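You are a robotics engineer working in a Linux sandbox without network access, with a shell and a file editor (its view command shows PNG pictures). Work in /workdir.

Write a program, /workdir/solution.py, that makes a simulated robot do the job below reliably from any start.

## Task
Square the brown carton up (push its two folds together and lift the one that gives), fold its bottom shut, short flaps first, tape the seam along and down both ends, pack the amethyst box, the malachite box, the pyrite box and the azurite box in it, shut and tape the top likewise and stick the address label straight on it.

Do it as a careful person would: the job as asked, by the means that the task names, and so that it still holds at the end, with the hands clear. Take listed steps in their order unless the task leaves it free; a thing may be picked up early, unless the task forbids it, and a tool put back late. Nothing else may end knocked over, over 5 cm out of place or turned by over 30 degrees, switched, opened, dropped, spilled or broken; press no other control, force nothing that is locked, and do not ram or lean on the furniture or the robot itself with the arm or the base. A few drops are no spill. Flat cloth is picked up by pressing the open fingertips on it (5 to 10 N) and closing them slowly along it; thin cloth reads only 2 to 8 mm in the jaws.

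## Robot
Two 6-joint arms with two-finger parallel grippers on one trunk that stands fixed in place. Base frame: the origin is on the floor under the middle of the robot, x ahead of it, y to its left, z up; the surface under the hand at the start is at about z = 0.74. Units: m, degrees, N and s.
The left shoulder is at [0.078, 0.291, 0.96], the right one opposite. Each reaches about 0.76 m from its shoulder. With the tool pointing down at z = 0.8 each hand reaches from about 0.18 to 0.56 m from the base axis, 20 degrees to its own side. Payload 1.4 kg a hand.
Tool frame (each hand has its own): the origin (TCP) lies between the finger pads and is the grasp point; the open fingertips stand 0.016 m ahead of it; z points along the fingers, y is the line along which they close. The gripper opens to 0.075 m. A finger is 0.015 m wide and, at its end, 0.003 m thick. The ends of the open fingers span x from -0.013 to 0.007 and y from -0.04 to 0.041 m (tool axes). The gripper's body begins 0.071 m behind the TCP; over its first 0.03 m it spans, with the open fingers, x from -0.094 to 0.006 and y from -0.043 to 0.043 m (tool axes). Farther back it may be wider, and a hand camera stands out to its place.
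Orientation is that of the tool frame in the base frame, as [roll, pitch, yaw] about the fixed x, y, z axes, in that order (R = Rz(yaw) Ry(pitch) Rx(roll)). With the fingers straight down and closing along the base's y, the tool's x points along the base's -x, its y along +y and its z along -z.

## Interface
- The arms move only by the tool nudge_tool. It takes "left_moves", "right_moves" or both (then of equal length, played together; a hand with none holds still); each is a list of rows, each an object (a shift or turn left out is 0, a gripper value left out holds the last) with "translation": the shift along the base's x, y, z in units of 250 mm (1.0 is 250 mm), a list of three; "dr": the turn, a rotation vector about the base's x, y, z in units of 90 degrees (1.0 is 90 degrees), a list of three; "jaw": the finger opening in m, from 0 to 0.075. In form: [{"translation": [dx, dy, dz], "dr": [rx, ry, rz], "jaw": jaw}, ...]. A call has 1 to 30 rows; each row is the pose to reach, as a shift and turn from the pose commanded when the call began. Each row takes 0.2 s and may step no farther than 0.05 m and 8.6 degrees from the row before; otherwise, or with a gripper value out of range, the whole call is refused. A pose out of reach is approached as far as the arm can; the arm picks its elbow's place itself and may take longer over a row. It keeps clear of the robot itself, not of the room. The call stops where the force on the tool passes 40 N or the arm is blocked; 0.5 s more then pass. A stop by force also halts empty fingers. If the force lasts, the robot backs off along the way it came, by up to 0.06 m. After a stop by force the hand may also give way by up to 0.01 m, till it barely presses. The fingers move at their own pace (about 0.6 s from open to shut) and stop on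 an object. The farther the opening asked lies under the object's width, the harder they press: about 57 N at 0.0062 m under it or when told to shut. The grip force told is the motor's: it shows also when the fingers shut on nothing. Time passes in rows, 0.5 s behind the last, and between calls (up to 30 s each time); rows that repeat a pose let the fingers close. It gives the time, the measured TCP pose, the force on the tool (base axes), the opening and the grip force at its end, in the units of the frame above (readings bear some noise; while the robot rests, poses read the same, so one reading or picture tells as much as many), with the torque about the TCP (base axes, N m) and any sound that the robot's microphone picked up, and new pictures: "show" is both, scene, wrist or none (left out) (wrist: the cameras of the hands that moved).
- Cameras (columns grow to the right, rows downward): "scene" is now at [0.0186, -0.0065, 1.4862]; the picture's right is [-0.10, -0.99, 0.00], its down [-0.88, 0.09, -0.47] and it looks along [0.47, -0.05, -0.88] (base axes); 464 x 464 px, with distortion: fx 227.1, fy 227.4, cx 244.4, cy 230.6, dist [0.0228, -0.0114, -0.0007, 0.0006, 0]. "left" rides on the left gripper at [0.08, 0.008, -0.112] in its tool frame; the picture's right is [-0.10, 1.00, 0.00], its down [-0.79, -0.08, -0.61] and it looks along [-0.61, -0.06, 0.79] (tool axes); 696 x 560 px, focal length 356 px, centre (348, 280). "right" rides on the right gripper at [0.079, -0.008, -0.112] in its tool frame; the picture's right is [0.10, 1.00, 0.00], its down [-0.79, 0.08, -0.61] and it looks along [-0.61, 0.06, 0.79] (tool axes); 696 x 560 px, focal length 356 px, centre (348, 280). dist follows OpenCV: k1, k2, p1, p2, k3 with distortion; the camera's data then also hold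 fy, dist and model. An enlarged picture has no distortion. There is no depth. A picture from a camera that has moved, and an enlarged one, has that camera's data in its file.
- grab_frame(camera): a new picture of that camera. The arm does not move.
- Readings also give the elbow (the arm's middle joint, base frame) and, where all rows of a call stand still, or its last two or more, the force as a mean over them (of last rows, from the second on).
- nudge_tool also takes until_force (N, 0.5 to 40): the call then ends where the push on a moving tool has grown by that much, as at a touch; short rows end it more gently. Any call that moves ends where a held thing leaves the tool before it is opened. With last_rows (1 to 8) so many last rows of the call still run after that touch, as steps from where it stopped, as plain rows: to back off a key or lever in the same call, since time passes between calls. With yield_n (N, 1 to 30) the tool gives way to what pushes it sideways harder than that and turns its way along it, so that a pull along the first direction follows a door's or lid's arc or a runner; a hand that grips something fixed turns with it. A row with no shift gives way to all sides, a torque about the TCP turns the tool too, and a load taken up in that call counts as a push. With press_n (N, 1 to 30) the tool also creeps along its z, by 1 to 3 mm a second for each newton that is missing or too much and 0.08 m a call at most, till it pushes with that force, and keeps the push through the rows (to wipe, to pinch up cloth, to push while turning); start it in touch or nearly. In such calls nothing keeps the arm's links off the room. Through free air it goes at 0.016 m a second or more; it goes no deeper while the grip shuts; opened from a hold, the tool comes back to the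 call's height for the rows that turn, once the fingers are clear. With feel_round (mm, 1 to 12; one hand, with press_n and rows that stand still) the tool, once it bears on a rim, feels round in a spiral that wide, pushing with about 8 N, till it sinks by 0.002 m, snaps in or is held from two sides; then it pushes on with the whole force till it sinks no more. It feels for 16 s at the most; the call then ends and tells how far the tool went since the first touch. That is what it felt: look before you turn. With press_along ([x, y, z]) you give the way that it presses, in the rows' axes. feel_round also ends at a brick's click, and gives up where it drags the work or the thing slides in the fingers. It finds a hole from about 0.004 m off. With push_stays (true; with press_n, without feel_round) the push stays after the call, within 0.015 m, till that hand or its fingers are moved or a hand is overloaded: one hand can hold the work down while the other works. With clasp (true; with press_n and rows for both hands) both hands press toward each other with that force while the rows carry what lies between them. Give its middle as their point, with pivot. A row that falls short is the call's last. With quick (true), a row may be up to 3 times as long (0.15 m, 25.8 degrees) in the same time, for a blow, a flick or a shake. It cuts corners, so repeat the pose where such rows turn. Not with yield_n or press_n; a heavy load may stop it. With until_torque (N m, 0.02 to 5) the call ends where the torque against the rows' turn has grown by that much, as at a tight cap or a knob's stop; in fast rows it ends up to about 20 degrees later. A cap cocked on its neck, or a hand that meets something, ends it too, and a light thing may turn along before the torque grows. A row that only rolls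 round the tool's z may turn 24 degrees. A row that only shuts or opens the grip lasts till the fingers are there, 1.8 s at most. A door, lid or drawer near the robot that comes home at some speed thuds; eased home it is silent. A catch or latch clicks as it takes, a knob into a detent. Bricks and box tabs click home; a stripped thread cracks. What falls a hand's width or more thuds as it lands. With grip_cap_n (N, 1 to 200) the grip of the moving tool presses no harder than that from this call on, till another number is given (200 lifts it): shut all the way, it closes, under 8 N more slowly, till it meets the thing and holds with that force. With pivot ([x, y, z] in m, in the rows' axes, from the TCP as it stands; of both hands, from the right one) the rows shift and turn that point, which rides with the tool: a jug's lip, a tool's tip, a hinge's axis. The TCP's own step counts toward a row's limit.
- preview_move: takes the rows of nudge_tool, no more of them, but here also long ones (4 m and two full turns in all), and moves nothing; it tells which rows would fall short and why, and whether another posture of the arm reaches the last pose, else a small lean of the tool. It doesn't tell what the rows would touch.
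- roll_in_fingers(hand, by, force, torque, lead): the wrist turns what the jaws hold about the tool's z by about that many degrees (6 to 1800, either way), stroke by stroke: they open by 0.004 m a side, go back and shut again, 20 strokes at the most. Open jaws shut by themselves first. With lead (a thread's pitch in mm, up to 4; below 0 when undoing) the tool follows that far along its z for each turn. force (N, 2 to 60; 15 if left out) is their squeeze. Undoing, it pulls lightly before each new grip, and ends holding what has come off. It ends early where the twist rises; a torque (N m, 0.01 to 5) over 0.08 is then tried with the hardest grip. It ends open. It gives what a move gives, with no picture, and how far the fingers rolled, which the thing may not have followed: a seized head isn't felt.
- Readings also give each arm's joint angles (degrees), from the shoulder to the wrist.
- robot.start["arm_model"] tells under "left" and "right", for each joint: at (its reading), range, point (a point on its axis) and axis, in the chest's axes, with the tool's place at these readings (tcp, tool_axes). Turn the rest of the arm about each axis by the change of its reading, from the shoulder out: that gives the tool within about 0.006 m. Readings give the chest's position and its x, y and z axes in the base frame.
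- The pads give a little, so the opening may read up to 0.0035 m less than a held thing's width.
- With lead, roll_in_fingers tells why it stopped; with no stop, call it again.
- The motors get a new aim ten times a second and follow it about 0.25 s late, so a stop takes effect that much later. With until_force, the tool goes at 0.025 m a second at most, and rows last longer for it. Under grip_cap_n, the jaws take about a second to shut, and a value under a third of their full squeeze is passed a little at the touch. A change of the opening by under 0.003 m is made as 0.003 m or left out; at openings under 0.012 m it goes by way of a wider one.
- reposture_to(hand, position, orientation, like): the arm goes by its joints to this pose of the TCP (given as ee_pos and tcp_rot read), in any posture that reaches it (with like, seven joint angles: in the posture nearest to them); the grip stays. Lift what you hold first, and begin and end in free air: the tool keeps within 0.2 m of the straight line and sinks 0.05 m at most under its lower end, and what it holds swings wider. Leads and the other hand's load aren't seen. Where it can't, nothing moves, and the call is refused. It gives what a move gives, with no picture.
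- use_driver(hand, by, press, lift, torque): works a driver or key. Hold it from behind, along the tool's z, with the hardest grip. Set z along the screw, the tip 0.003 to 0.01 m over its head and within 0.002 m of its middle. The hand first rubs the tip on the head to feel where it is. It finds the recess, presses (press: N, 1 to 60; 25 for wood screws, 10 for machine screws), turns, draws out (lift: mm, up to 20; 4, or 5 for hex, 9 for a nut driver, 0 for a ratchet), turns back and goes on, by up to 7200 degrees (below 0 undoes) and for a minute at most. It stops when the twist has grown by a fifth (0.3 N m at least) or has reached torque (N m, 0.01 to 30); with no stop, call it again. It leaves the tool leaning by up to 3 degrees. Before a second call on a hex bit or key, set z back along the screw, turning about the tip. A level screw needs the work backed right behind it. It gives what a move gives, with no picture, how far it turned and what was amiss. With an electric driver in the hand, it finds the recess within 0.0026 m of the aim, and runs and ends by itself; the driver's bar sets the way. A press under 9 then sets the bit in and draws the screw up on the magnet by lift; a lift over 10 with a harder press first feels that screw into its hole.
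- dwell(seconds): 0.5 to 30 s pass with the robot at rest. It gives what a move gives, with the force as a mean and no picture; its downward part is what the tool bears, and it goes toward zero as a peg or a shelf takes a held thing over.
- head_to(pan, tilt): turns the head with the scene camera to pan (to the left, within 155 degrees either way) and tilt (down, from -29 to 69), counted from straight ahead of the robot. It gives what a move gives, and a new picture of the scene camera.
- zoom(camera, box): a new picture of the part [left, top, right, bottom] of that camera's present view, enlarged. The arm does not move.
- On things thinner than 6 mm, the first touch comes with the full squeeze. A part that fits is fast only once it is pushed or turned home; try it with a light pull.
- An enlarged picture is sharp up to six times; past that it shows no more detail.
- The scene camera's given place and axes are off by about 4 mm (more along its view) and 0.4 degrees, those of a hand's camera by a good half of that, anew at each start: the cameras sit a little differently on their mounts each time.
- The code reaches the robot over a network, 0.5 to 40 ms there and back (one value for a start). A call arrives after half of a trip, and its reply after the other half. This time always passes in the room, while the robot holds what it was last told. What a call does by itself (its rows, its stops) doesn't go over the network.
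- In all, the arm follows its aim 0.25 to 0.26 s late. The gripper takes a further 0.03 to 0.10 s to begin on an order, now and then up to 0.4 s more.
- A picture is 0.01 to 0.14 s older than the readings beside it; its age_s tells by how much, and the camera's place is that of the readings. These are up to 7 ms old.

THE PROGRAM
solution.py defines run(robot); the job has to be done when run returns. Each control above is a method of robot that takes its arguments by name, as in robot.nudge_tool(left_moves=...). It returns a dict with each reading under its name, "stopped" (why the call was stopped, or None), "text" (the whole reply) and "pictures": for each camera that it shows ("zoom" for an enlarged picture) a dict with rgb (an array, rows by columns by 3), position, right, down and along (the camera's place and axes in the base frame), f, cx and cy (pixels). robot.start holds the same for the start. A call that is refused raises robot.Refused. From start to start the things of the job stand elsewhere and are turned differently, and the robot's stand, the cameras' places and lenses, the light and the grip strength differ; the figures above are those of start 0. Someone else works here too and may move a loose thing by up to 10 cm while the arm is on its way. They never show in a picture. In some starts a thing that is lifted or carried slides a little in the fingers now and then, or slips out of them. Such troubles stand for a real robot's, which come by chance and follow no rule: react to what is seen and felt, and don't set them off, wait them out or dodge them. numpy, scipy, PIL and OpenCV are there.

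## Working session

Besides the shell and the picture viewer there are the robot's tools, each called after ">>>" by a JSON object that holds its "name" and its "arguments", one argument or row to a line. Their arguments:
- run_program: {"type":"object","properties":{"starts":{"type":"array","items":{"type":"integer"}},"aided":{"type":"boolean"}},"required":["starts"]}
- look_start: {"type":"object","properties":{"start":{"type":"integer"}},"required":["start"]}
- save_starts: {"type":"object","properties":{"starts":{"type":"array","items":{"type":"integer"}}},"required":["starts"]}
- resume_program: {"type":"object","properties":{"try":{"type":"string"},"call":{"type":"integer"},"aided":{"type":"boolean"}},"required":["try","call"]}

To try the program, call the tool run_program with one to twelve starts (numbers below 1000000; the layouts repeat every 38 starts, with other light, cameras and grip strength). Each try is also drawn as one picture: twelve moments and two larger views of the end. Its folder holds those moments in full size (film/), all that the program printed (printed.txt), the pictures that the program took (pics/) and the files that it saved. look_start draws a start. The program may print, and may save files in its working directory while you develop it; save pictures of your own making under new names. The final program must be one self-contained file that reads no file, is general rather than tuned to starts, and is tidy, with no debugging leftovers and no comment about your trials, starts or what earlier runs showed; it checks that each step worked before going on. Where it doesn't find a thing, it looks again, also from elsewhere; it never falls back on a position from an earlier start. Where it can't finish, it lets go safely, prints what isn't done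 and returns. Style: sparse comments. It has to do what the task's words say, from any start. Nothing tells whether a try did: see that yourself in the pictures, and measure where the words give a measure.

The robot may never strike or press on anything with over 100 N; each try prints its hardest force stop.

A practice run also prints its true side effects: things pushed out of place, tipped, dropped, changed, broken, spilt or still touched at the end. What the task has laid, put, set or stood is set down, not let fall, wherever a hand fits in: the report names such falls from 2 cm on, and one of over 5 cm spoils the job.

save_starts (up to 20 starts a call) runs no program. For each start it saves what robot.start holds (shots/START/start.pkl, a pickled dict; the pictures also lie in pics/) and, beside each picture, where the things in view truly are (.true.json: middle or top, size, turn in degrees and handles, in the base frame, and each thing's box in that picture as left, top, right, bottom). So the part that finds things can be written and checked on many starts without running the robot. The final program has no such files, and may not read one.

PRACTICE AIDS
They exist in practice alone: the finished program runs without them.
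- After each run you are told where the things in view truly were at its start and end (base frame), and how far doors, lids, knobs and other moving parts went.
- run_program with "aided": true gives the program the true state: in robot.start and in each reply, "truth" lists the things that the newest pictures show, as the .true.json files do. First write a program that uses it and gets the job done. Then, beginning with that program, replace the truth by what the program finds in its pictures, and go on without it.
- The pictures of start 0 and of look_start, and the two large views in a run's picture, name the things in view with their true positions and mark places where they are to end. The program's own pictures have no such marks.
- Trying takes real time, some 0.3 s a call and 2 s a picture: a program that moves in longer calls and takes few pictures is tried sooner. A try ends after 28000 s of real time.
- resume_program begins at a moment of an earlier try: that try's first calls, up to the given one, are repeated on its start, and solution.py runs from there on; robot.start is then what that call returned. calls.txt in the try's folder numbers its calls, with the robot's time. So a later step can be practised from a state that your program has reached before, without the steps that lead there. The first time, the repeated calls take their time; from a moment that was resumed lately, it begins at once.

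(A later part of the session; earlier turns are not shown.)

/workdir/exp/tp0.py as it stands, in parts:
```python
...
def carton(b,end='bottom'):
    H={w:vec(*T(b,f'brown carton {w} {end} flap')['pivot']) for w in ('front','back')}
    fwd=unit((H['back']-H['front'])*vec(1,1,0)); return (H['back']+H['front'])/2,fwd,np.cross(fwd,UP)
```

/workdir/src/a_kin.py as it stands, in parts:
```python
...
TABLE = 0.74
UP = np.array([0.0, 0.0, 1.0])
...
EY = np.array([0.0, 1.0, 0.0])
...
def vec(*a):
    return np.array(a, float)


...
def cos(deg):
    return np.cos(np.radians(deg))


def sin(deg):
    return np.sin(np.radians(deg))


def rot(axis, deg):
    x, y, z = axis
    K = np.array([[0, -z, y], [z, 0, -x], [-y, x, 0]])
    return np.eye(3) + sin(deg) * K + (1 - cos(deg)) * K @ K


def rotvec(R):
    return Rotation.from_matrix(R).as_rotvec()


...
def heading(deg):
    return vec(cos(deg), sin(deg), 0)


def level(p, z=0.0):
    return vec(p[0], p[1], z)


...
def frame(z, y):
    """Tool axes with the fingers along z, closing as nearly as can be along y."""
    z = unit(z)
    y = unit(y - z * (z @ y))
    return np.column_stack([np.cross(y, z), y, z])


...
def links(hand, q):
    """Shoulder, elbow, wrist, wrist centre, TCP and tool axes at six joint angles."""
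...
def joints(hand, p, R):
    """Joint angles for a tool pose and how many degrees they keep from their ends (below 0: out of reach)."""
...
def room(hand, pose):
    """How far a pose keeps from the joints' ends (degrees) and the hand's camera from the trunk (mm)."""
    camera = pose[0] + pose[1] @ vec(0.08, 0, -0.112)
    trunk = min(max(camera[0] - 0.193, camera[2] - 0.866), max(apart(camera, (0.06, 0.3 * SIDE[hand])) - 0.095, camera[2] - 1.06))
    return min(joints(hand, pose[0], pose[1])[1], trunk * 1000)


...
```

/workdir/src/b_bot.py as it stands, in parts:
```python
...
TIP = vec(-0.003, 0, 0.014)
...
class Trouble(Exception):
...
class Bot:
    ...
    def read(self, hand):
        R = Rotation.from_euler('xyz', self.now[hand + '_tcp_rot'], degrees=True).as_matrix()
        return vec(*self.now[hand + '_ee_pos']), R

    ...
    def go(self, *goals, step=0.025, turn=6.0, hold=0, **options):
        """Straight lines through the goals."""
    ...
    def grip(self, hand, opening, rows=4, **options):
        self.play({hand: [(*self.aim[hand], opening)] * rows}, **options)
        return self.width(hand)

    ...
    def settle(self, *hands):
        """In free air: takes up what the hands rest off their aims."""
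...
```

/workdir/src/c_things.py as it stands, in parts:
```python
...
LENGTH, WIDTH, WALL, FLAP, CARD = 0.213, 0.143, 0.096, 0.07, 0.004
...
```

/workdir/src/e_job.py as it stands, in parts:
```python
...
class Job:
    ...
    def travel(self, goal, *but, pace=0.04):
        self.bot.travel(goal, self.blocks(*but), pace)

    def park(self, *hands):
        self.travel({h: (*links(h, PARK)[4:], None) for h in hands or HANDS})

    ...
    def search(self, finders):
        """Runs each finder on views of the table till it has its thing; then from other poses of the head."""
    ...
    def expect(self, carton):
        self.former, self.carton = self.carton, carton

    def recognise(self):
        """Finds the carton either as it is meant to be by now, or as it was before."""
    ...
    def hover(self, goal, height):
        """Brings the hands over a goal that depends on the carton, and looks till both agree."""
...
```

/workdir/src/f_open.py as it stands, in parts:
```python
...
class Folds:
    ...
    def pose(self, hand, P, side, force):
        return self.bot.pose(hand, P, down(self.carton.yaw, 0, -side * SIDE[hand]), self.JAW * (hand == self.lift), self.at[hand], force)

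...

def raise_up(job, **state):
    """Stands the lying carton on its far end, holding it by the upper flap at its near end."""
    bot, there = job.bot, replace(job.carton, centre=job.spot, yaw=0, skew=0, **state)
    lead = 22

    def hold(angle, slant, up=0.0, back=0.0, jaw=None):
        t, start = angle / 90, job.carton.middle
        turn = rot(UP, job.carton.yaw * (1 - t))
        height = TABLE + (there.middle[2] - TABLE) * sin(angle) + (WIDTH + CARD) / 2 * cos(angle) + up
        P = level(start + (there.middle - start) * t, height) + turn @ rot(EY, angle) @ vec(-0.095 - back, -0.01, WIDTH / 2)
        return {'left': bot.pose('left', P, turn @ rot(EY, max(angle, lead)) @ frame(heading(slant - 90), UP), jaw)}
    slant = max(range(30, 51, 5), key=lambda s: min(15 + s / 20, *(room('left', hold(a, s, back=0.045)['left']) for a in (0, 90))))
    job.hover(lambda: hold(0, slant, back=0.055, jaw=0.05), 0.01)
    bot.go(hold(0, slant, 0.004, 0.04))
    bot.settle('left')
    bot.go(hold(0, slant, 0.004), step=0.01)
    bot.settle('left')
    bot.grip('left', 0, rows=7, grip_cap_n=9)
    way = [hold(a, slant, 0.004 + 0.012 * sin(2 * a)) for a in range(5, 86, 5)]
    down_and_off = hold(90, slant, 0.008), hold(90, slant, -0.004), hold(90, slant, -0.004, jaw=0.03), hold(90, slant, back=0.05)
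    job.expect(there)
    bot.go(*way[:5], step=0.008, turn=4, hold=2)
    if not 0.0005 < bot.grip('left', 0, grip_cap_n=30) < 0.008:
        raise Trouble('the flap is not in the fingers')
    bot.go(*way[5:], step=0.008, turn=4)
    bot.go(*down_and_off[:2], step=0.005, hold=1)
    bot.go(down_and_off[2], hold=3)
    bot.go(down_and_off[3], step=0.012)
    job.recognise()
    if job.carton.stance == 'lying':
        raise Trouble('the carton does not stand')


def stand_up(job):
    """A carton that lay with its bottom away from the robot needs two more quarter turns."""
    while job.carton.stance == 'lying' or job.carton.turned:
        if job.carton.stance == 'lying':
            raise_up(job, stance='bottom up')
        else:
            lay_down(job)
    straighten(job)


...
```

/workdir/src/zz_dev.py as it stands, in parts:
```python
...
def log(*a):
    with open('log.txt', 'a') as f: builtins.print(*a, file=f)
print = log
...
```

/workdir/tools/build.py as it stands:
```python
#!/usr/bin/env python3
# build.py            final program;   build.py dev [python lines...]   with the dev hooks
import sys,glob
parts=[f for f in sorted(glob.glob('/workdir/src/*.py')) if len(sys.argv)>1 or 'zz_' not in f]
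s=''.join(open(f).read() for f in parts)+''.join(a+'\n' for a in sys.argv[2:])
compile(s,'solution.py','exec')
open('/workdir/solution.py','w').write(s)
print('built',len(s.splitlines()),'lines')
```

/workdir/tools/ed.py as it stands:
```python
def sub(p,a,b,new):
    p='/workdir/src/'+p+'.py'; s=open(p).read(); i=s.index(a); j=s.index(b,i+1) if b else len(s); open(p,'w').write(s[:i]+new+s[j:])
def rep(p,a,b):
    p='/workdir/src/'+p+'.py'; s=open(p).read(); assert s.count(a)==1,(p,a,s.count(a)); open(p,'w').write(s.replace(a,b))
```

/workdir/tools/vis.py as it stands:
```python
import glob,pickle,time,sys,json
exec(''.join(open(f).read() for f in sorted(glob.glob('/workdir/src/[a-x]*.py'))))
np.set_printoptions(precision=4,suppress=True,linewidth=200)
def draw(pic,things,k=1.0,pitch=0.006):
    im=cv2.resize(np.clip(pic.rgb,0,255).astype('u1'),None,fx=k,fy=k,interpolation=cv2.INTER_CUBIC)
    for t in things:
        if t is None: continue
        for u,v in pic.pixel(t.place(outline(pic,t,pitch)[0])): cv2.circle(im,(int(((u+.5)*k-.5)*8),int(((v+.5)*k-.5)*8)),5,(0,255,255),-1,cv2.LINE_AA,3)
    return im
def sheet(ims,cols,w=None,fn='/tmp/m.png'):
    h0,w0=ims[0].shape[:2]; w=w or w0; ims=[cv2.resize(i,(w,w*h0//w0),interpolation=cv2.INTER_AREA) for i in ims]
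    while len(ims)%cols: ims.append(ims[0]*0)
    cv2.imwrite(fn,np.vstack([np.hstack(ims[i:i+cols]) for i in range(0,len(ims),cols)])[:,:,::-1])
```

View /workdir/runs/087_start1/film.png

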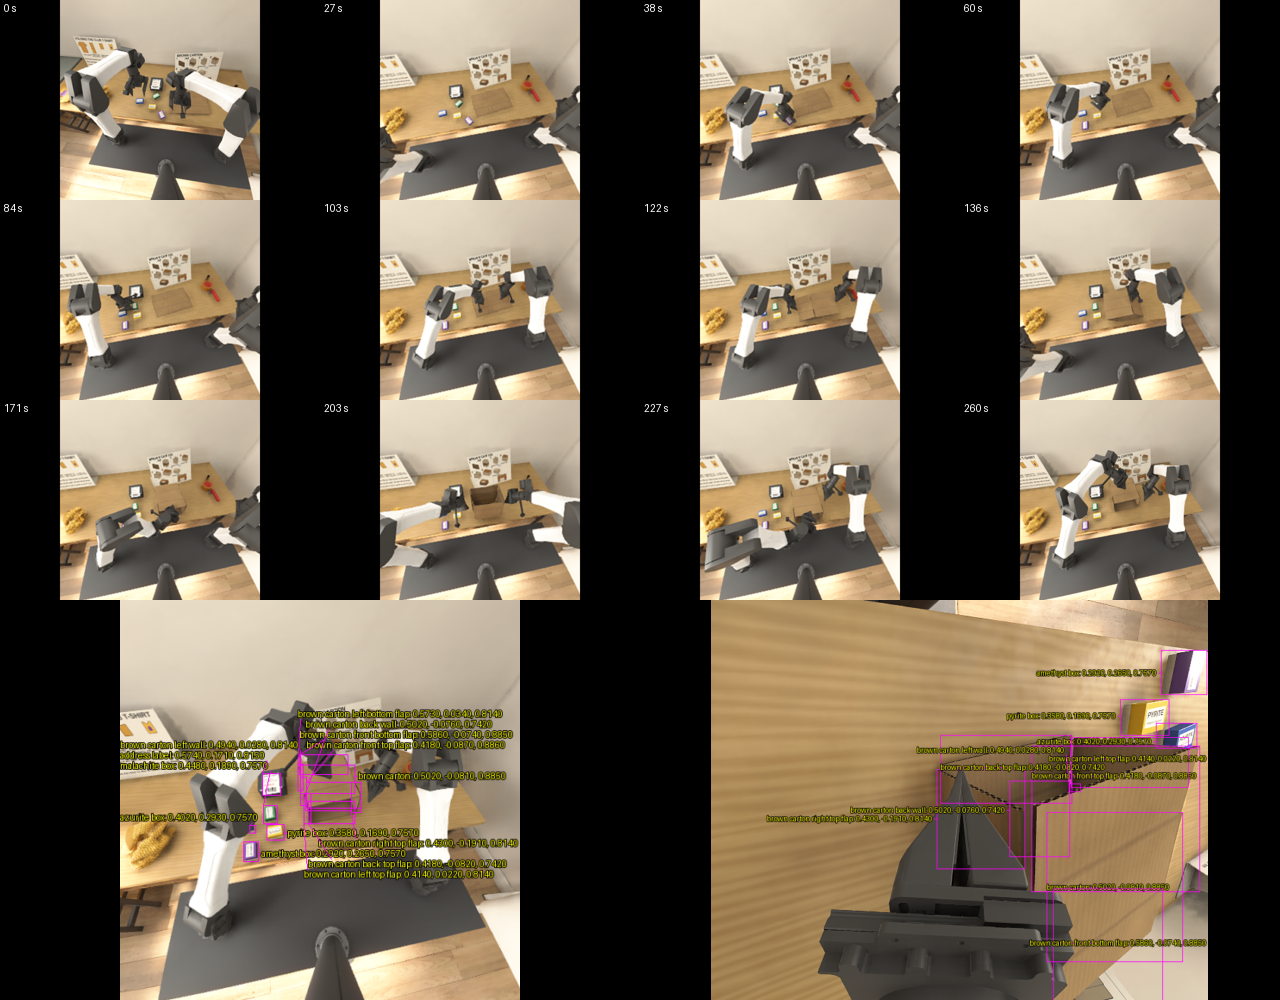

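```bash
cd /workdir && cat > exp/pv1.py <<'E'
def pv(job):
    bot=job.bot; job.park()
    def hold(xc,yc,angle,slant,lead,up=0.0,back=0.0,side=0.035):
        height = TABLE + 0.118 * sin(angle) + (WIDTH + CARD) / 2 * cos(angle) + up
        P = vec(xc,yc,height) + rot(EY, angle) @ vec(-0.095 - back, side, WIDTH / 2)
        return bot.pose('left', P, rot(EY, max(angle, lead)) @ frame(heading(slant - 90), UP), 0.075)
    job.travel({'left':hold(0.44,-0.05,0,40,22,0.06,0.045)})
    first=True
    for yc in (-0.16,-0.11,-0.06):
      for slant in (30,45):
        for lead in (10,22,35):
            xs=np.arange(0.46,0.31,-0.02); ps=[hold(x,yc,0,slant,lead,0.02,0.045) for x in xs]
            p0,R0=bot.aim['left']
            rows=[{'translation':((p-p0)/0.25).tolist(),'dr':(rotvec(R@R0.T)/(np.pi/2)).tolist(),'jaw':0.075} for p,R,_ in ps]
            r=job.robot.preview_move(left_moves=rows)
            log(yc,slant,lead,[round(room('left',p)) for p in ps]); log('    ',r['text'][:700].replace('\n',' | '))
STEPS=(survey,pv)
E
python3 tools/build.py dev "$(cat exp/pv1.py)"
```

```text
built 2015 lines
```

>>> {"name": "run_program", "arguments": {
  "starts": [12],
  "aided": true
}}

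```text
start 12: the program ran to its end; ended at 14 s after 30 calls; force stops 0; side effects: none; picture: runs/088_start12/film.png
truly, at the start (base frame, m): brown carton middle [0.352, -0.107, 0.742], turned -70.0 degrees; amethyst box middle [0.287, 0.057, 0.757], turned -172.0 degrees; brown carton inside top [0.312, -0.121, 0.813], turned -70.0 degrees; malachite box middle [0.588, 0.248, 0.757], turned 169.0 degrees; pyrite box middle [0.434, 0.142, 0.757], turned -87.0 degrees; azurite box middle [0.32, 0.168, 0.757], turned 151.0 degrees; address label middle [0.554, 0.106, 0.815], turned -81.0 degrees; brown carton left bottom flap middle [0.265, -0.101, 0.748], turned to 0.0 degrees (shut 90.0, open 0.0); brown carton left wall middle [0.34, -0.074, 0.748], turned to 2.0 degrees (shut 90.0, open 0.0); brown carton front bottom flap middle [0.273, -0.135, 0.742], turned to 0.0 degrees (shut 90.0, open 0.0); brown carton left top flap middle [0.415, -0.047, 0.748], turned to 0.0 degrees (shut 90.0, open 0.0); brown carton front top flap middle [0.431, -0.078, 0.742], turned to 0.0 degrees (shut 90.0, open 0.0); brown carton back bottom flap middle [0.32, -0.267, 0.751], turned to 0.0 degrees (shut 90.0, open 0.0); brown carton back wall middle [0.399, -0.239, 0.751], turned to 178.0 degrees (shut 90.0, open 0.0); label feeder middle [0.58, 0.11, 0.777], turned -81.0 degrees; brown carton back top flap middle [0.478, -0.21, 0.751], turned to 0.0 degrees (shut 90.0, open 0.0)
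truly, at the end (base frame, m): brown carton middle [0.352, -0.107, 0.742], turned -70.0 degrees; amethyst box middle [0.287, 0.057, 0.757], turned -172.0 degrees; brown carton inside top [0.312, -0.121, 0.813], turned -70.0 degrees; malachite box middle [0.588, 0.248, 0.757], turned 169.0 degrees; pyrite box middle [0.434, 0.142, 0.757], turned -87.0 degrees; azurite box middle [0.32, 0.168, 0.757], turned 151.0 degrees; address label middle [0.554, 0.106, 0.815], turned -81.0 degrees; brown carton left wall middle [0.34, -0.074, 0.748], turned to 2.0 degrees (shut 90.0, open 0.0); brown carton left bottom flap middle [0.265, -0.101, 0.748], turned to 0.0 degrees (shut 90.0, open 0.0); brown carton left top flap middle [0.415, -0.047, 0.748], turned to 0.0 degrees (shut 90.0, open 0.0); brown carton front bottom flap middle [0.273, -0.135, 0.742], turned to 0.0 degrees (shut 90.0, open 0.0); brown carton front top flap middle [0.431, -0.078, 0.742], turned to 0.0 degrees (shut 90.0, open 0.0); brown carton right bottom flap middle [0.336, -0.299, 0.744], turned to -0.0 degrees (shut 90.0, open 0.0); brown carton back wall middle [0.399, -0.239, 0.751], turned to 178.0 degrees (shut 90.0, open 0.0); brown carton back bottom flap middle [0.32, -0.267, 0.751], turned to 0.0 degrees (shut 90.0, open 0.0); brown carton back top flap middle [0.478, -0.21, 0.751], turned to 0.0 degrees (shut 90.0, open 0.0)
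truly, parts that move: brown carton left bottom flap turns from 90 (shut) to 0 (open) degrees: 0 at the start, 0 to 0 on the way, 0 at the end; brown carton left wall turns from 90 (shut) to 0 (open) degrees: 2 at the start, 2 to 2 on the way, 2 at the end; brown carton front bottom flap turns from 90 (shut) to 0 (open) degrees: 0 at the start, 0 to 0 on the way, 0 at the end; brown carton left top flap turns from 90 (shut) to 0 (open) degrees: 0 at the start, 0 to 0 on the way, 0 at the end; brown carton front top flap turns from 90 (shut) to 0 (open) degrees: 0 at the start, 0 to 0 on the way, 0 at the end; brown carton back bottom flap turns from 90 (shut) to 0 (open) degrees: 0 at the start, 0 to 0 on the way, 0 at the end; brown carton back wall turns from 90 (shut) to 0 (open) degrees: 178 at the start, 178 to 178 on the way, 178 at the end; brown carton back top flap turns from 90 (shut) to 0 (open) degrees: 0 at the start, 0 to 0 on the way, 0 at the end
```

```bash
cd /workdir && cut -c1-420 runs/088_start12/log.txt | head -24
```

```text
== 0 survey t=0.0
  cam [0 -2] flat [373 -174] 21 False spot [370 -110] edge 0.2 gun [518 -420] 35
== 1 pv t=5.4
-0.16 30 10 [6, 5, 4, 3, 2, 2, 2, 2]
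     left hand would fall short: row 4, 5, 6, 7, 8 (row 4: the arm would meet the robot's body; short by 0.012 m and 0.0 degrees; no clear posture reaches the last pose from here; it does with the tool turned by [13.0, 8.0, -2.0] degrees about the base axes)
-0.16 30 22 [20, 19, 18, 18, 17, 17, 17, 18]
     left hand would fall short: row 7, 8 (row 7: the arm would meet the robot's body; short by 0.019 m and 0.0 degrees; no clear posture reaches the last pose from here; it does with the tool turned by [12.0, 8.0, -5.0] degrees about the base axes)
-0.16 30 35 [35, 35, 33, 31, 30, 29, 28, 28]
     every row is in reach
-0.16 45 10 [15, 14, 14, 14, 14, 15, 15, 17]
     left hand would fall short: row 4, 5, 6, 7, 8 (row 4: the arm would meet the robot's body; short by 0.012 m and 0.0 degrees; no clear posture reaches the last pose from here; it does with the tool turned by [10.0, 11.0, -2.0] degrees about the base axes)
-0.16 45 22 [34, 34, 34, 34, 35, 36, 36, 37]
     every row is in reach
-0.16 45 35 [45, 43, 42, 41, 40, 40, 40, 40]
     every row is in reach
-0.11 30 10 [-2, -4, -5, -6, -7, -8, -8, -8]
     left hand would fall short: row 2, 3, 4, 5, 6, 7, 8 (row 2: joint 4 at its end (1 is at the shoulder); short by 0.021 m and 1.0 degrees; no clear posture reaches the last pose from here; it does with the tool turned by [13.0, 8.0, -2.0] degrees about the base axes)
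-0.11 30 22 [15, 13, 12, 11, 11, 11, 11, 11]
     left hand would fall short: row 7, 8 (row 7: the arm would meet the robot's body; short by 0.02 m and 0.0 degrees; no clear posture reaches the last pose from here; it does with the tool turned by [12.0, 8.0, -5.0] degrees about the base axes)
-0.11 30 35 [27, 24, 22, 20, 18, 17, 16, 16]
     every row is in reach
-0.11 45 10 [7, 6, 6, 6, 6, 7, 8, 9]
     left hand would fall short: row 4, 5, 6, 7, 8 (row 4: the arm would meet the robot's body; short by 0.01 m and 0.0 degrees; no clear posture reaches the last pose from here; it does with the tool turned by [10.0, 11.0, -2.0] degrees about the base axes)
-0.11 45 22 [28, 27, 26, 25, 24, 24, 24, 25]
```

```bash
cd /workdir && python3 - <<'E'
exec(open('tools/vis.py').read())
L=open('runs/088_start12/log.txt').read().splitlines()[3:]
def hold(xc,yc,angle,slant,lead,up=0.0,back=0.0,side=0.035):
    height = TABLE + 0.118 * sin(angle) + (WIDTH + CARD) / 2 * cos(angle) + up
    P = vec(xc,yc,height) + rot(EY, angle) @ vec(-0.095 - back, side, WIDTH / 2)
    R=rot(EY, max(angle, lead)) @ frame(heading(slant - 90), UP)
    return P-R@TIP,R
for a,b in zip(L[::2],L[1::2]):
    yc,slant,lead=map(float,a.split()[:3]); m=re.search(r'\(row (\d): (.*?); short by ([\d.]+)',b)
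    if m:
        x=0.46-0.02*(int(m[1])-1)+float(m[3]); p,R=hold(x,yc,0,slant,lead,0.02,0.045)
        l=links('left',joints('left',p,R)[0]); print(yc,slant,lead,m[2][:22],round(x,3),'wrist',l[2].round(3),'centre',l[3].round(3),'body',(p+R@vec(-0.08,0,-0.09)).round(3))
    else:
        p,R=hold(0.32,yc,0,slant,lead,0.02,0.045); l=links('left',joints('left',p,R)[0]); print(yc,slant,lead,'ok                    ','     ','wrist',l[2].round(3),'centre',l[3].round(3),'body',(p+R@vec(-0.08,0,-0.09)).round(3))
E
```

```text
-0.16 30.0 10.0 the arm would meet the 0.412 wrist [0.127 0.081 0.933] centre [0.148 0.011 0.927] body [ 0.155 -0.073  0.926]
-0.16 30.0 22.0 the arm would meet the 0.359 wrist [0.092 0.082 0.967] centre [0.103 0.011 0.952] body [ 0.109 -0.073  0.949]
-0.16 30.0 35.0 ok                           wrist [0.073 0.081 1.   ] centre [0.077 0.011 0.977] body [ 0.083 -0.073  0.973]
-0.16 45.0 10.0 the arm would meet the 0.412 wrist [0.105 0.046 0.943] centre [ 0.118 -0.027  0.932] body [ 0.146 -0.106  0.927]
-0.16 45.0 22.0 ok                           wrist [0.04  0.042 0.991] centre [ 0.035 -0.027  0.964] body [ 0.061 -0.106  0.953]
-0.16 45.0 35.0 ok                           wrist [0.053 0.037 1.032] centre [ 0.052 -0.027  0.995] body [ 0.075 -0.106  0.978]
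-0.11 30.0 10.0 joint 4 at its end (1  0.461 wrist [0.161 0.125 0.933] centre [0.197 0.061 0.927] body [ 0.204 -0.023  0.926]
-0.11 30.0 22.0 the arm would meet the 0.36 wrist [0.091 0.132 0.967] centre [0.104 0.061 0.952] body [ 0.11  -0.023  0.949]
-0.11 30.0 35.0 ok                           wrist [0.072 0.131 1.   ] centre [0.077 0.061 0.977] body [ 0.083 -0.023  0.973]
-0.11 45.0 10.0 the arm would meet the 0.41 wrist [0.101 0.095 0.943] centre [0.116 0.023 0.932] body [ 0.144 -0.056  0.927]
-0.11 45.0 22.0 ok                           wrist [0.041 0.092 0.992] centre [0.035 0.023 0.964] body [ 0.061 -0.056  0.953]
-0.11 45.0 35.0 ok                           wrist [0.054 0.087 1.032] centre [0.052 0.023 0.995] body [ 0.075 -0.056  0.978]
-0.06 30.0 10.0 joint 4 at its end (1  0.472 wrist [0.163 0.169 0.933] centre [0.208 0.111 0.927] body [0.215 0.027 0.926]
-0.06 30.0 22.0 the arm would meet the 0.36 wrist [0.087 0.181 0.966] centre [0.104 0.111 0.952] body [0.11  0.027 0.949]
-0.06 30.0 35.0 ok                           wrist [0.071 0.181 1.   ] centre [0.077 0.111 0.977] body [0.083 0.027 0.973]
-0.06 45.0 10.0 joint 4 at its end (1  0.451 wrist [0.128 0.141 0.942] centre [0.157 0.073 0.932] body [ 0.185 -0.006  0.927]
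-0.06 45.0 22.0 ok                           wrist [0.042 0.141 0.992] centre [0.035 0.073 0.964] body [ 0.061 -0.006  0.953]
-0.06 45.0 35.0 ok                           wrist [0.054 0.137 1.032] centre [0.052 0.073 0.995] body [ 0.075 -0.006  0.978]
```

```bash
cd /workdir && python3 - <<'E'
exec(open('tools/ed.py').read())
sub('f_open','def raise_up(job','def stand_up','''def raise_up(job, **state):
    """Stands the lying carton on its far end, holding it by the upper flap at its near end."""
    bot, there = job.bot, replace(job.carton, centre=job.spot, yaw=0, skew=0, **state)
    lead, sag = 28, 0.022
    corner = vec(there.middle[2] - TABLE, 0, -(WIDTH + CARD) / 2)

    def hold(angle, up=0.0, back=0.0, jaw=None):
        """Up to the hand's own lead the carton rises on its edge; from there on it hangs free."""
        t, lying = max(0, (angle - lead) / (90 - lead)), job.carton
        tipped = lying.middle + rot(UP, lying.yaw) @ (corner - rot(EY, min(angle, lead)) @ corner)
        middle = level(tipped + (there.middle - tipped) * t, TABLE - (rot(EY, angle) @ corner)[2] + sag + up)
        turn = rot(UP, lying.yaw * (1 - t))
        P = middle + turn @ rot(EY, angle) @ vec(-0.09 - back, 0.03, WIDTH / 2)
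        return {'left': bot.pose('left', P, turn @ rot(EY, max(angle, lead)) @ frame(heading(-45), UP), jaw)}
    job.hover(lambda: hold(0, back=0.065, jaw=0.075), 0.01)
    bot.go(hold(0, back=0.05))
    bot.settle('left')
    bot.go(hold(0), step=0.012)
    bot.go(hold(0, jaw=0.02), hold=3)
    job.expect(there)
    bot.go(hold(lead / 3), hold(lead * 2 / 3), hold(lead, jaw=0.014), step=0.008)
    if not 0.0005 < bot.grip('left', 0, rows=6, grip_cap_n=30) < 0.008:
        raise Trouble('the flap is not in the fingers')
    for angles in ((lead, 40, 50), (60, 70), (80, 92)):
        bot.go(*[hold(a, 0.02) for a in angles], step=0.01, turn=4)
    bot.go(hold(92), hold(90, -0.018), step=0.006, hold=1)
    bot.go(hold(90, -0.018, jaw=0.03), hold=3)
    bot.go(hold(90, back=0.05), step=0.012)
    job.recognise()
    if job.carton.stance == 'lying':
        raise Trouble('the carton does not stand')


''')
E
python3 tools/build.py dev 'STEPS=STEPS[:4]+(lay_down,lambda job: raise_up(job,stance="bottom up"),)+STEPS[4:]; LAST=6'; python3 - <<'E'
exec(open('/workdir/tools/vis.py').read())
# reach along the path for a few places
for xc,yc,sx,sy in ((0.34,-0.12,0.37,-0.11),(0.40,-0.1,0.37,-0.08),(0.46,-0.03,0.44,0),(0.36,-0.15,0.35,-0.14),(0.365,0,0.34,0)):
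  for h in (0.1185,0.0505):
    corner=vec(h,0,-0.0735); out=[]
    for angle,up,back in ((0,0.01,0.065),(0,0,0),(28,0,0),(50,0.02,0),(70,.02,0),(92,.02,0),(90,0,0.05)):
        t=max(0,(angle-28)/62); m=vec(xc,yc,0.8135); tip=m+corner-rot(EY,min(angle,28))@corner
        mid=level(tip+(vec(sx,sy,0)-tip)*t,TABLE-(rot(EY,angle)@corner)[2]+0.022+up)
        P=mid+rot(EY,angle)@vec(-0.09-back,0.03,WIDTH/2); R=rot(EY,max(angle,28))@frame(heading(-45),UP)
        out.append(round(room('left',(P-R@TIP,R))))
    print(xc,yc,h,out)
E
```

```text
built 1999 lines
0.34 -0.12 0.1185 [30, 30, 44, 66, 53, 22, 10]
0.34 -0.12 0.0505 [30, 30, 39, 61, 67, 46, 41]
0.4 -0.1 0.1185 [26, 29, 47, 62, 51, 31, 22]
0.4 -0.1 0.0505 [26, 29, 42, 62, 65, 46, 42]
0.46 -0.03 0.1185 [15, 22, 45, 53, 42, 0, -11]
0.46 -0.03 0.0505 [15, 22, 40, 53, 56, 28, 22]
0.36 -0.15 0.1185 [37, 38, 52, 67, 52, 23, 11]
0.36 -0.15 0.0505 [37, 38, 48, 67, 67, 49, 44]
0.365 0 0.1185 [4, 5, 26, 55, 51, 33, 27]
0.365 0 0.0505 [4, 5, 20, 44, 59, 47, 43]
```

```bash
cd /workdir && python3 - <<'E'
exec(open('tools/ed.py').read())
rep('f_open','''        P = middle + turn @ rot(EY, angle) @ vec(-0.09 - back, 0.03, WIDTH / 2)
        return {'left': bot.pose('left', P, turn @ rot(EY, max(angle, lead)) @ frame(heading(-45), UP), jaw)}
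    job.hover(lambda: hold(0, back=0.065, jaw=0.075), 0.01)
    bot.go(hold(0, back=0.05))
''','''        R = turn @ rot(EY, max(angle, lead)) @ frame(heading(-45), UP)
        return {'left': bot.pose('left', middle + turn @ rot(EY, angle) @ vec(-0.09, 0.03, WIDTH / 2) - R[:, 2] * back, R, jaw)}
    job.hover(lambda: hold(0, back=0.08, jaw=0.075), 0)
    bot.go(hold(0, back=0.05))
''')
rep('f_open','''    for angles in ((lead, 40, 50), (60, 70), (80, 92)):
        bot.go(*[hold(a, 0.02) for a in angles], step=0.01, turn=4)
    bot.go(hold(92), hold(90, -0.018), step=0.006, hold=1)
''','''    for angles in ((lead, 40, 50), (60, 70), (80,)):
        bot.go(*[hold(a, 0.016) for a in angles], step=0.01, turn=4)
    bot.go(hold(92, 0.006), hold(90, -0.018), step=0.006, turn=4, hold=1)
''')
rep('f_open',"bot.go(hold(90, back=0.05), step=0.012)","bot.go(hold(90, -0.012, 0.065), step=0.012)")
E
python3 tools/build.py dev 'STEPS=STEPS[:4]+(lay_down,lambda job: raise_up(job,stance="bottom up"),)+STEPS[4:]; LAST=6'
```

```text
built 1999 lines
```

>>> {"name": "run_program", "arguments": {
  "starts": [1,7,12,25],
  "aided": true
}}

```text
start 1: the program ran to its end; ended at 237 s after 121 calls; force stops 0; side effects: none; picture: runs/089_start1/film.png
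truly, at the start (base frame, m): brown carton middle [0.452, -0.073, 0.742], turned -83.0 degrees; amethyst box middle [0.296, 0.078, 0.757], turned -148.0 degrees; brown carton inside top [0.41, -0.078, 0.813], turned -83.0 degrees; malachite box middle [0.474, 0.156, 0.757], turned 132.0 degrees; pyrite box middle [0.358, 0.169, 0.757], turned 94.0 degrees; azurite box middle [0.402, 0.293, 0.757], turned 99.0 degrees; address label middle [0.574, 0.171, 0.815], turned -89.0 degrees; brown carton left bottom flap middle [0.368, -0.048, 0.748], turned to 0.0 degrees (shut 90.0, open 0.0); brown carton front bottom flap middle [0.369, -0.083, 0.742], turned to 0.0 degrees (shut 90.0, open 0.0); brown carton left wall middle [0.448, -0.038, 0.748], turned to 2.0 degrees (shut 90.0, open 0.0); brown carton back bottom flap middle [0.385, -0.222, 0.751], turned to 0.0 degrees (shut 90.0, open 0.0); brown carton left top flap middle [0.527, -0.029, 0.748], turned to 0.0 degrees (shut 90.0, open 0.0); brown carton back wall middle [0.468, -0.212, 0.751], turned to 178.0 degrees (shut 90.0, open 0.0); brown carton front top flap middle [0.535, -0.063, 0.742], turned to 0.0 degrees (shut 90.0, open 0.0); label feeder middle [0.6, 0.172, 0.777], turned -89.0 degrees; brown carton back top flap middle [0.552, -0.202, 0.751], turned to 0.0 degrees (shut 90.0, open 0.0)
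truly, at the end (base frame, m): brown carton middle [0.436, -0.07, 0.859], turned -89.0 degrees; amethyst box middle [0.292, 0.263, 0.757], turned -178.0 degrees; malachite box middle [0.448, 0.191, 0.757], turned 4.0 degrees; pyrite box middle [0.358, 0.169, 0.757], turned 94.0 degrees; azurite box middle [0.402, 0.293, 0.757], turned 99.0 degrees; address label middle [0.574, 0.171, 0.815], turned -89.0 degrees; brown carton right wall middle [0.366, -0.183, 0.859], turned to 85.5 degrees (shut 90.0, open 0.0); brown carton right top flap middle [0.366, -0.183, 0.939], turned to 0.0 degrees (shut 90.0, open 0.0); brown carton front top flap middle [0.437, -0.07, 0.943], turned to -1.5 degrees (shut 90.0, open 0.0); brown carton left top flap middle [0.362, 0.03, 0.939], turned to -0.0 degrees (shut 90.0, open 0.0); brown carton right bottom flap middle [0.366, -0.183, 0.779], turned to -0.0 degrees (shut 90.0, open 0.0); brown carton left wall middle [0.362, 0.03, 0.859], turned to 85.5 degrees (shut 90.0, open 0.0); brown carton back wall middle [0.293, -0.083, 0.859], turned to 94.5 degrees (shut 90.0, open 0.0); brown carton back top flap middle [0.293, -0.083, 0.943], turned to 0.2 degrees (shut 90.0, open 0.0); brown carton front bottom flap middle [0.435, -0.07, 0.775], turned to 0.4 degrees (shut 90.0, open 0.0); brown carton back bottom flap middle [0.293, -0.083, 0.775], turned to 1.3 degrees (shut 90.0, open 0.0)
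truly, parts that move: brown carton left bottom flap turns from 90 (shut) to 0 (open) degrees: 0 at the start, 0 to 0 on the way, 0 at the end; brown carton front bottom flap turns from 90 (shut) to 0 (open) degrees: 0 at the start, 0 to 0.4 on the way, 0.4 at the end; brown carton left wall turns from 90 (shut) to 0 (open) degrees: 2 at the start, 2 to 135 on the way, 85.5 at the end; brown carton back bottom flap turns from 90 (shut) to 0 (open) degrees: 0 at the start, -9.6 to 1.3 on the way, 1.3 at the end; brown carton left top flap turns from 90 (shut) to 0 (open) degrees: 0 at the start, 0 to 0 on the way, -0 at the end; brown carton back wall turns from 90 (shut) to 0 (open) degrees: 178 at the start, 45 to 178 on the way, 94.5 at the end; brown carton front top flap turns from 90 (shut) to 0 (open) degrees: 0 at the start, -9.4 to 1.3 on the way, -1.5 at the end; brown carton back top flap turns from 90 (shut) to 0 (open) degrees: 0 at the start, 0 to 0.2 on the way, 0.2 at the end

start 7: the program ran to its end; ended at 378 s after 209 calls; force stops 0; side effects: none; picture: runs/089_start7/film.png
truly, at the start (base frame, m): amethyst box middle [0.317, 0.057, 0.757], turned 73.0 degrees; brown carton inside top [0.517, -0.192, 0.813], turned 103.0 degrees; malachite box middle [0.416, 0.266, 0.757], turned 102.0 degrees; pyrite box middle [0.625, -0.034, 0.757], turned -27.0 degrees; azurite box middle [0.45, 0.116, 0.757], turned 156.0 degrees; address label middle [0.581, 0.079, 0.815], turned -86.0 degrees; brown carton back top flap middle [0.362, -0.085, 0.751], turned to 0.0 degrees (shut 90.0, open 0.0); brown carton back wall middle [0.444, -0.066, 0.751], turned to 178.0 degrees (shut 90.0, open 0.0); brown carton front top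 flap middle [0.394, -0.221, 0.742], turned to 0.0 degrees (shut 90.0, open 0.0); brown carton right wall middle [0.435, -0.031, 0.744], turned to 2.0 degrees (shut 90.0, open 0.0); brown carton left top flap middle [0.406, -0.254, 0.748], turned to 0.0 degrees (shut 90.0, open 0.0); brown carton left wall middle [0.484, -0.236, 0.748], turned to 2.0 degrees (shut 90.0, open 0.0); brown carton back bottom flap middle [0.525, -0.046, 0.751], turned to 0.0 degrees (shut 90.0, open 0.0); brown carton right bottom flap middle [0.513, -0.013, 0.744], turned to -0.0 degrees (shut 90.0, open 0.0); brown carton front bottom flap middle [0.558, -0.182, 0.742], turned to 0.0 degrees (shut 90.0, open 0.0); brown carton left bottom flap middle [0.562, -0.217, 0.748], turned to 0.0 degrees (shut 90.0, open 0.0)
truly, at the end (base frame, m): brown carton middle [0.282, -0.15, 0.859], turned 93.0 degrees; amethyst box middle [0.318, 0.252, 0.757], turned -179.0 degrees; malachite box middle [0.416, 0.266, 0.757], turned 102.0 degrees; pyrite box middle [0.32, 0.346, 0.757], turned 1.0 degrees; azurite box middle [0.435, 0.16, 0.757], turned 136.0 degrees; address label middle [0.581, 0.079, 0.815], turned -86.0 degrees; brown carton left wall middle [0.359, -0.25, 0.859], turned to 87.0 degrees (shut 90.0, open 0.0); brown carton left top flap middle [0.359, -0.25, 0.939], turned to 0.0 degrees (shut 90.0, open 0.0); brown carton right top flap middle [0.348, -0.037, 0.939], turned to 0.6 degrees (shut 90.0, open 0.0); brown carton back top flap middle [0.425, -0.136, 0.943], turned to -0.8 degrees (shut 90.0, open 0.0); brown carton left bottom flap middle [0.359, -0.25, 0.779], turned to -0.0 degrees (shut 90.0, open 0.0); brown carton right wall middle [0.348, -0.036, 0.859], turned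 to 87.0 degrees (shut 90.0, open 0.0); brown carton back wall middle [0.425, -0.136, 0.859], turned to 93.0 degrees (shut 90.0, open 0.0); brown carton front top flap middle [0.283, -0.15, 0.943], turned to 1.2 degrees (shut 90.0, open 0.0); brown carton front bottom flap middle [0.283, -0.15, 0.775], turned to 1.4 degrees (shut 90.0, open 0.0); brown carton back bottom flap middle [0.424, -0.136, 0.775], turned to 1.1 degrees (shut 90.0, open 0.0)
truly, parts that move: brown carton back top flap turns from 90 (shut) to 0 (open) degrees: 0 at the start, -4.2 to 1.4 on the way, -0.8 at the end; brown carton back wall turns from 90 (shut) to 0 (open) degrees: 178 at the start, 45 to 178 on the way, 93 at the end; brown carton front top flap turns from 90 (shut) to 0 (open) degrees: 0 at the start, 0 to 1.3 on the way, 1.2 at the end; brown carton right wall turns from 90 (shut) to 0 (open) degrees: 2 at the start, 2 to 135 on the way, 87 at the end; brown carton left top flap turns from 90 (shut) to 0 (open) degrees: 0 at the start, 0 to 0 on the way, 0 at the end; brown carton left wall turns from 90 (shut) to 0 (open) degrees: 2 at the start, 2 to 135 on the way, 87 at the end; brown carton back bottom flap turns from 90 (shut) to 0 (open) degrees: 0 at the start, 0 to 1.3 on the way, 1.1 at the end; brown carton right bottom flap turns from 90 (shut) to 0 (open) degrees: -0 at the start, -0 to 0.6 on the way, 0.6 at the end

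start 12: the program ran to its end; ended at 261 s after 144 calls; force stops 0; side effects: none; picture: runs/089_start12/film.png
truly, at the start (base frame, m): brown carton middle [0.352, -0.107, 0.742], turned -70.0 degrees; amethyst box middle [0.287, 0.057, 0.757], turned -172.0 degrees; brown carton inside top [0.312, -0.121, 0.813], turned -70.0 degrees; malachite box middle [0.588, 0.248, 0.757], turned 169.0 degrees; pyrite box middle [0.434, 0.142, 0.757], turned -87.0 degrees; azurite box middle [0.32, 0.168, 0.757], turned 151.0 degrees; address label middle [0.554, 0.106, 0.815], turned -81.0 degrees; brown carton left bottom flap middle [0.265, -0.101, 0.748], turned to 0.0 degrees (shut 90.0, open 0.0); brown carton left wall middle [0.34, -0.074, 0.748], turned to 2.0 degrees (shut 90.0, open 0.0); brown carton front bottom flap middle [0.273, -0.135, 0.742], turned to 0.0 degrees (shut 90.0, open 0.0); brown carton left top flap middle [0.415, -0.047, 0.748], turned to 0.0 degrees (shut 90.0, open 0.0); brown carton front top flap middle [0.431, -0.078, 0.742], turned to 0.0 degrees (shut 90.0, open 0.0); brown carton back bottom flap middle [0.32, -0.267, 0.751], turned to 0.0 degrees (shut 90.0, open 0.0); brown carton back wall middle [0.399, -0.239, 0.751], turned to 178.0 degrees (shut 90.0, open 0.0); label feeder middle [0.58, 0.11, 0.777], turned -81.0 degrees; brown carton back top flap middle [0.478, -0.21, 0.751], turned to 0.0 degrees (shut 90.0, open 0.0)
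truly, at the end (base frame, m): brown carton middle [0.447, -0.106, 0.859], turned -88.0 degrees; amethyst box middle [0.369, 0.273, 0.757], turned -178.0 degrees; malachite box middle [0.481, 0.249, 0.757], turned -178.0 degrees; pyrite box middle [0.434, 0.142, 0.757], turned -87.0 degrees; azurite box middle [0.32, 0.168, 0.757], turned 151.0 degrees; address label middle [0.554, 0.106, 0.815], turned -81.0 degrees; brown carton right wall middle [0.379, -0.221, 0.859], turned to 84.7 degrees (shut 90.0, open 0.0); brown carton right top flap middle [0.379, -0.221, 0.939], turned to 0.0 degrees (shut 90.0, open 0.0); brown carton left top flap middle [0.372, -0.008, 0.939], turned to -0.0 degrees (shut 90.0, open 0.0); brown carton front top flap middle [0.447, -0.106, 0.943], turned to -0.0 degrees (shut 90.0, open 0.0); brown carton right bottom flap middle [0.379, -0.221, 0.779], turned to -0.0 degrees (shut 90.0, open 0.0); brown carton back wall middle [0.304, -0.123, 0.859], turned to 95.3 degrees (shut 90.0, open 0.0); brown carton left wall middle [0.372, -0.008, 0.859], turned to 84.7 degrees (shut 90.0, open 0.0); brown carton back top flap middle [0.305, -0.123, 0.943], turned to 1.2 degrees (shut 90.0, open 0.0); brown carton back bottom flap middle [0.305, -0.123, 0.775], turned to 1.2 degrees (shut 90.0, open 0.0); brown carton front bottom flap middle [0.447, -0.106, 0.775], turned to 0.2 degrees (shut 90.0, open 0.0)
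truly, parts that move: brown carton left bottom flap turns from 90 (shut) to 0 (open) degrees: 0 at the start, 0 to 0 on the way, 0 at the end; brown carton left wall turns from 90 (shut) to 0 (open) degrees: 2 at the start, 2 to 135 on the way, 84.7 at the end; brown carton front bottom flap turns from 90 (shut) to 0 (open) degrees: 0 at the start, 0 to 0.2 on the way, 0.2 at the end; brown carton left top flap turns from 90 (shut) to 0 (open) degrees: 0 at the start, 0 to 0 on the way, -0 at the end; brown carton front top flap turns from 90 (shut) to 0 (open) degrees: 0 at the start, -0.9 to 1.4 on the way, -0 at the end; brown carton back bottom flap turns from 90 (shut) to 0 (open) degrees: 0 at the start, -1 to 1.3 on the way, 1.2 at the end; brown carton back wall turns from 90 (shut) to 0 (open) degrees: 178 at the start, 45 to 178 on the way, 95.3 at the end; brown carton back top flap turns from 90 (shut) to 0 (open) degrees: 0 at the start, 0 to 1.3 on the way, 1.2 at the end

start 25: the program ran to its end; ended at 139 s after 70 calls; force stops 0; side effects: none; picture: runs/089_start25/film.png
truly, at the start (base frame, m): brown carton middle [0.38, -0.085, 0.742], turned -90.0 degrees; amethyst box middle [0.243, 0.207, 0.757], turned -125.0 degrees; brown carton inside top [0.337, -0.085, 0.813], turned -90.0 degrees; malachite box middle [0.48, 0.277, 0.757], turned 17.0 degrees; pyrite box middle [0.351, 0.201, 0.757], turned 128.0 degrees; azurite box middle [0.358, 0.311, 0.757], turned 54.0 degrees; address label middle [0.51, 0.17, 0.815], turned -90.0 degrees; brown carton left bottom flap middle [0.3, -0.05, 0.748], turned to 0.0 degrees (shut 90.0, open 0.0); brown carton front bottom flap middle [0.296, -0.085, 0.742], turned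 to 0.0 degrees (shut 90.0, open 0.0); brown carton left wall middle [0.38, -0.05, 0.748], turned to 2.0 degrees (shut 90.0, open 0.0); brown carton left top flap middle [0.459, -0.05, 0.748], turned to 0.0 degrees (shut 90.0, open 0.0); brown carton back bottom flap middle [0.296, -0.225, 0.751], turned to 0.0 degrees (shut 90.0, open 0.0); brown carton front top flap middle [0.463, -0.085, 0.742], turned to 0.0 degrees (shut 90.0, open 0.0); brown carton back wall middle [0.38, -0.225, 0.751], turned to 178.0 degrees (shut 90.0, open 0.0); label feeder middle [0.536, 0.17, 0.777], turned -90.0 degrees; brown carton back top flap middle [0.463, -0.225, 0.751], turned to 0.0 degrees (shut 90.0, open 0.0)
truly, at the end (base frame, m): amethyst box middle [0.243, 0.207, 0.757], turned -125.0 degrees; malachite box middle [0.301, 0.124, 0.757], turned -177.0 degrees; pyrite box middle [0.351, 0.201, 0.757], turned 128.0 degrees; azurite box middle [0.358, 0.311, 0.757], turned 54.0 degrees; address label middle [0.51, 0.17, 0.815], turned -90.0 degrees; brown carton back wall middle [0.357, -0.106, 0.885], turned to 90.3 degrees (shut 90.0, open 0.0); brown carton back bottom flap middle [0.277, -0.084, 0.886], turned to -0.3 degrees (shut 90.0, open 0.0); brown carton back top flap middle [0.438, -0.129, 0.885], turned to 0.0 degrees (shut 90.0, open 0.0); brown carton left bottom flap middle [0.309, 0.018, 0.814], turned to 0.0 degrees (shut 90.0, open 0.0); brown carton left top flap middle [0.463, -0.025, 0.814], turned to 0.0 degrees (shut 90.0, open 0.0); brown carton right wall middle [0.329, -0.209, 0.814], turned to 89.7 degrees (shut 90.0, open 0.0); brown carton right bottom flap middle [0.252, -0.187, 0.813], turned to 0.0 degrees (shut 90.0, open 0.0); brown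 carton front bottom flap middle [0.277, -0.083, 0.742], turned to 0.0 degrees (shut 90.0, open 0.0); brown carton right top flap middle [0.406, -0.231, 0.813], turned to -0.0 degrees (shut 90.0, open 0.0); red tape gun middle [0.414, -0.456, 0.769], turned 10.0 degrees; label feeder middle [0.536, 0.17, 0.777], turned -90.0 degrees
truly, parts that move: brown carton left bottom flap turns from 90 (shut) to 0 (open) degrees: 0 at the start, 0 to 0 on the way, 0 at the end; brown carton front bottom flap turns from 90 (shut) to 0 (open) degrees: 0 at the start, 0 to 0 on the way, 0 at the end; brown carton left wall turns from 90 (shut) to 0 (open) degrees: 2 at the start, 2 to 135 on the way, 89.7 at the end; brown carton left top flap turns from 90 (shut) to 0 (open) degrees: 0 at the start, 0 to 0 on the way, 0 at the end; brown carton back bottom flap turns from 90 (shut) to 0 (open) degrees: 0 at the start, -0.3 to 0 on the way, -0.3 at the end; brown carton front top flap turns from 90 (shut) to 0 (open) degrees: 0 at the start, 0 to 0 on the way, 0 at the end; brown carton back wall turns from 90 (shut) to 0 (open) degrees: 178 at the start, 45 to 178 on the way, 90.3 at the end; brown carton back top flap turns from 90 (shut) to 0 (open) degrees: 0 at the start, 0 to 0 on the way, 0 at the end
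```

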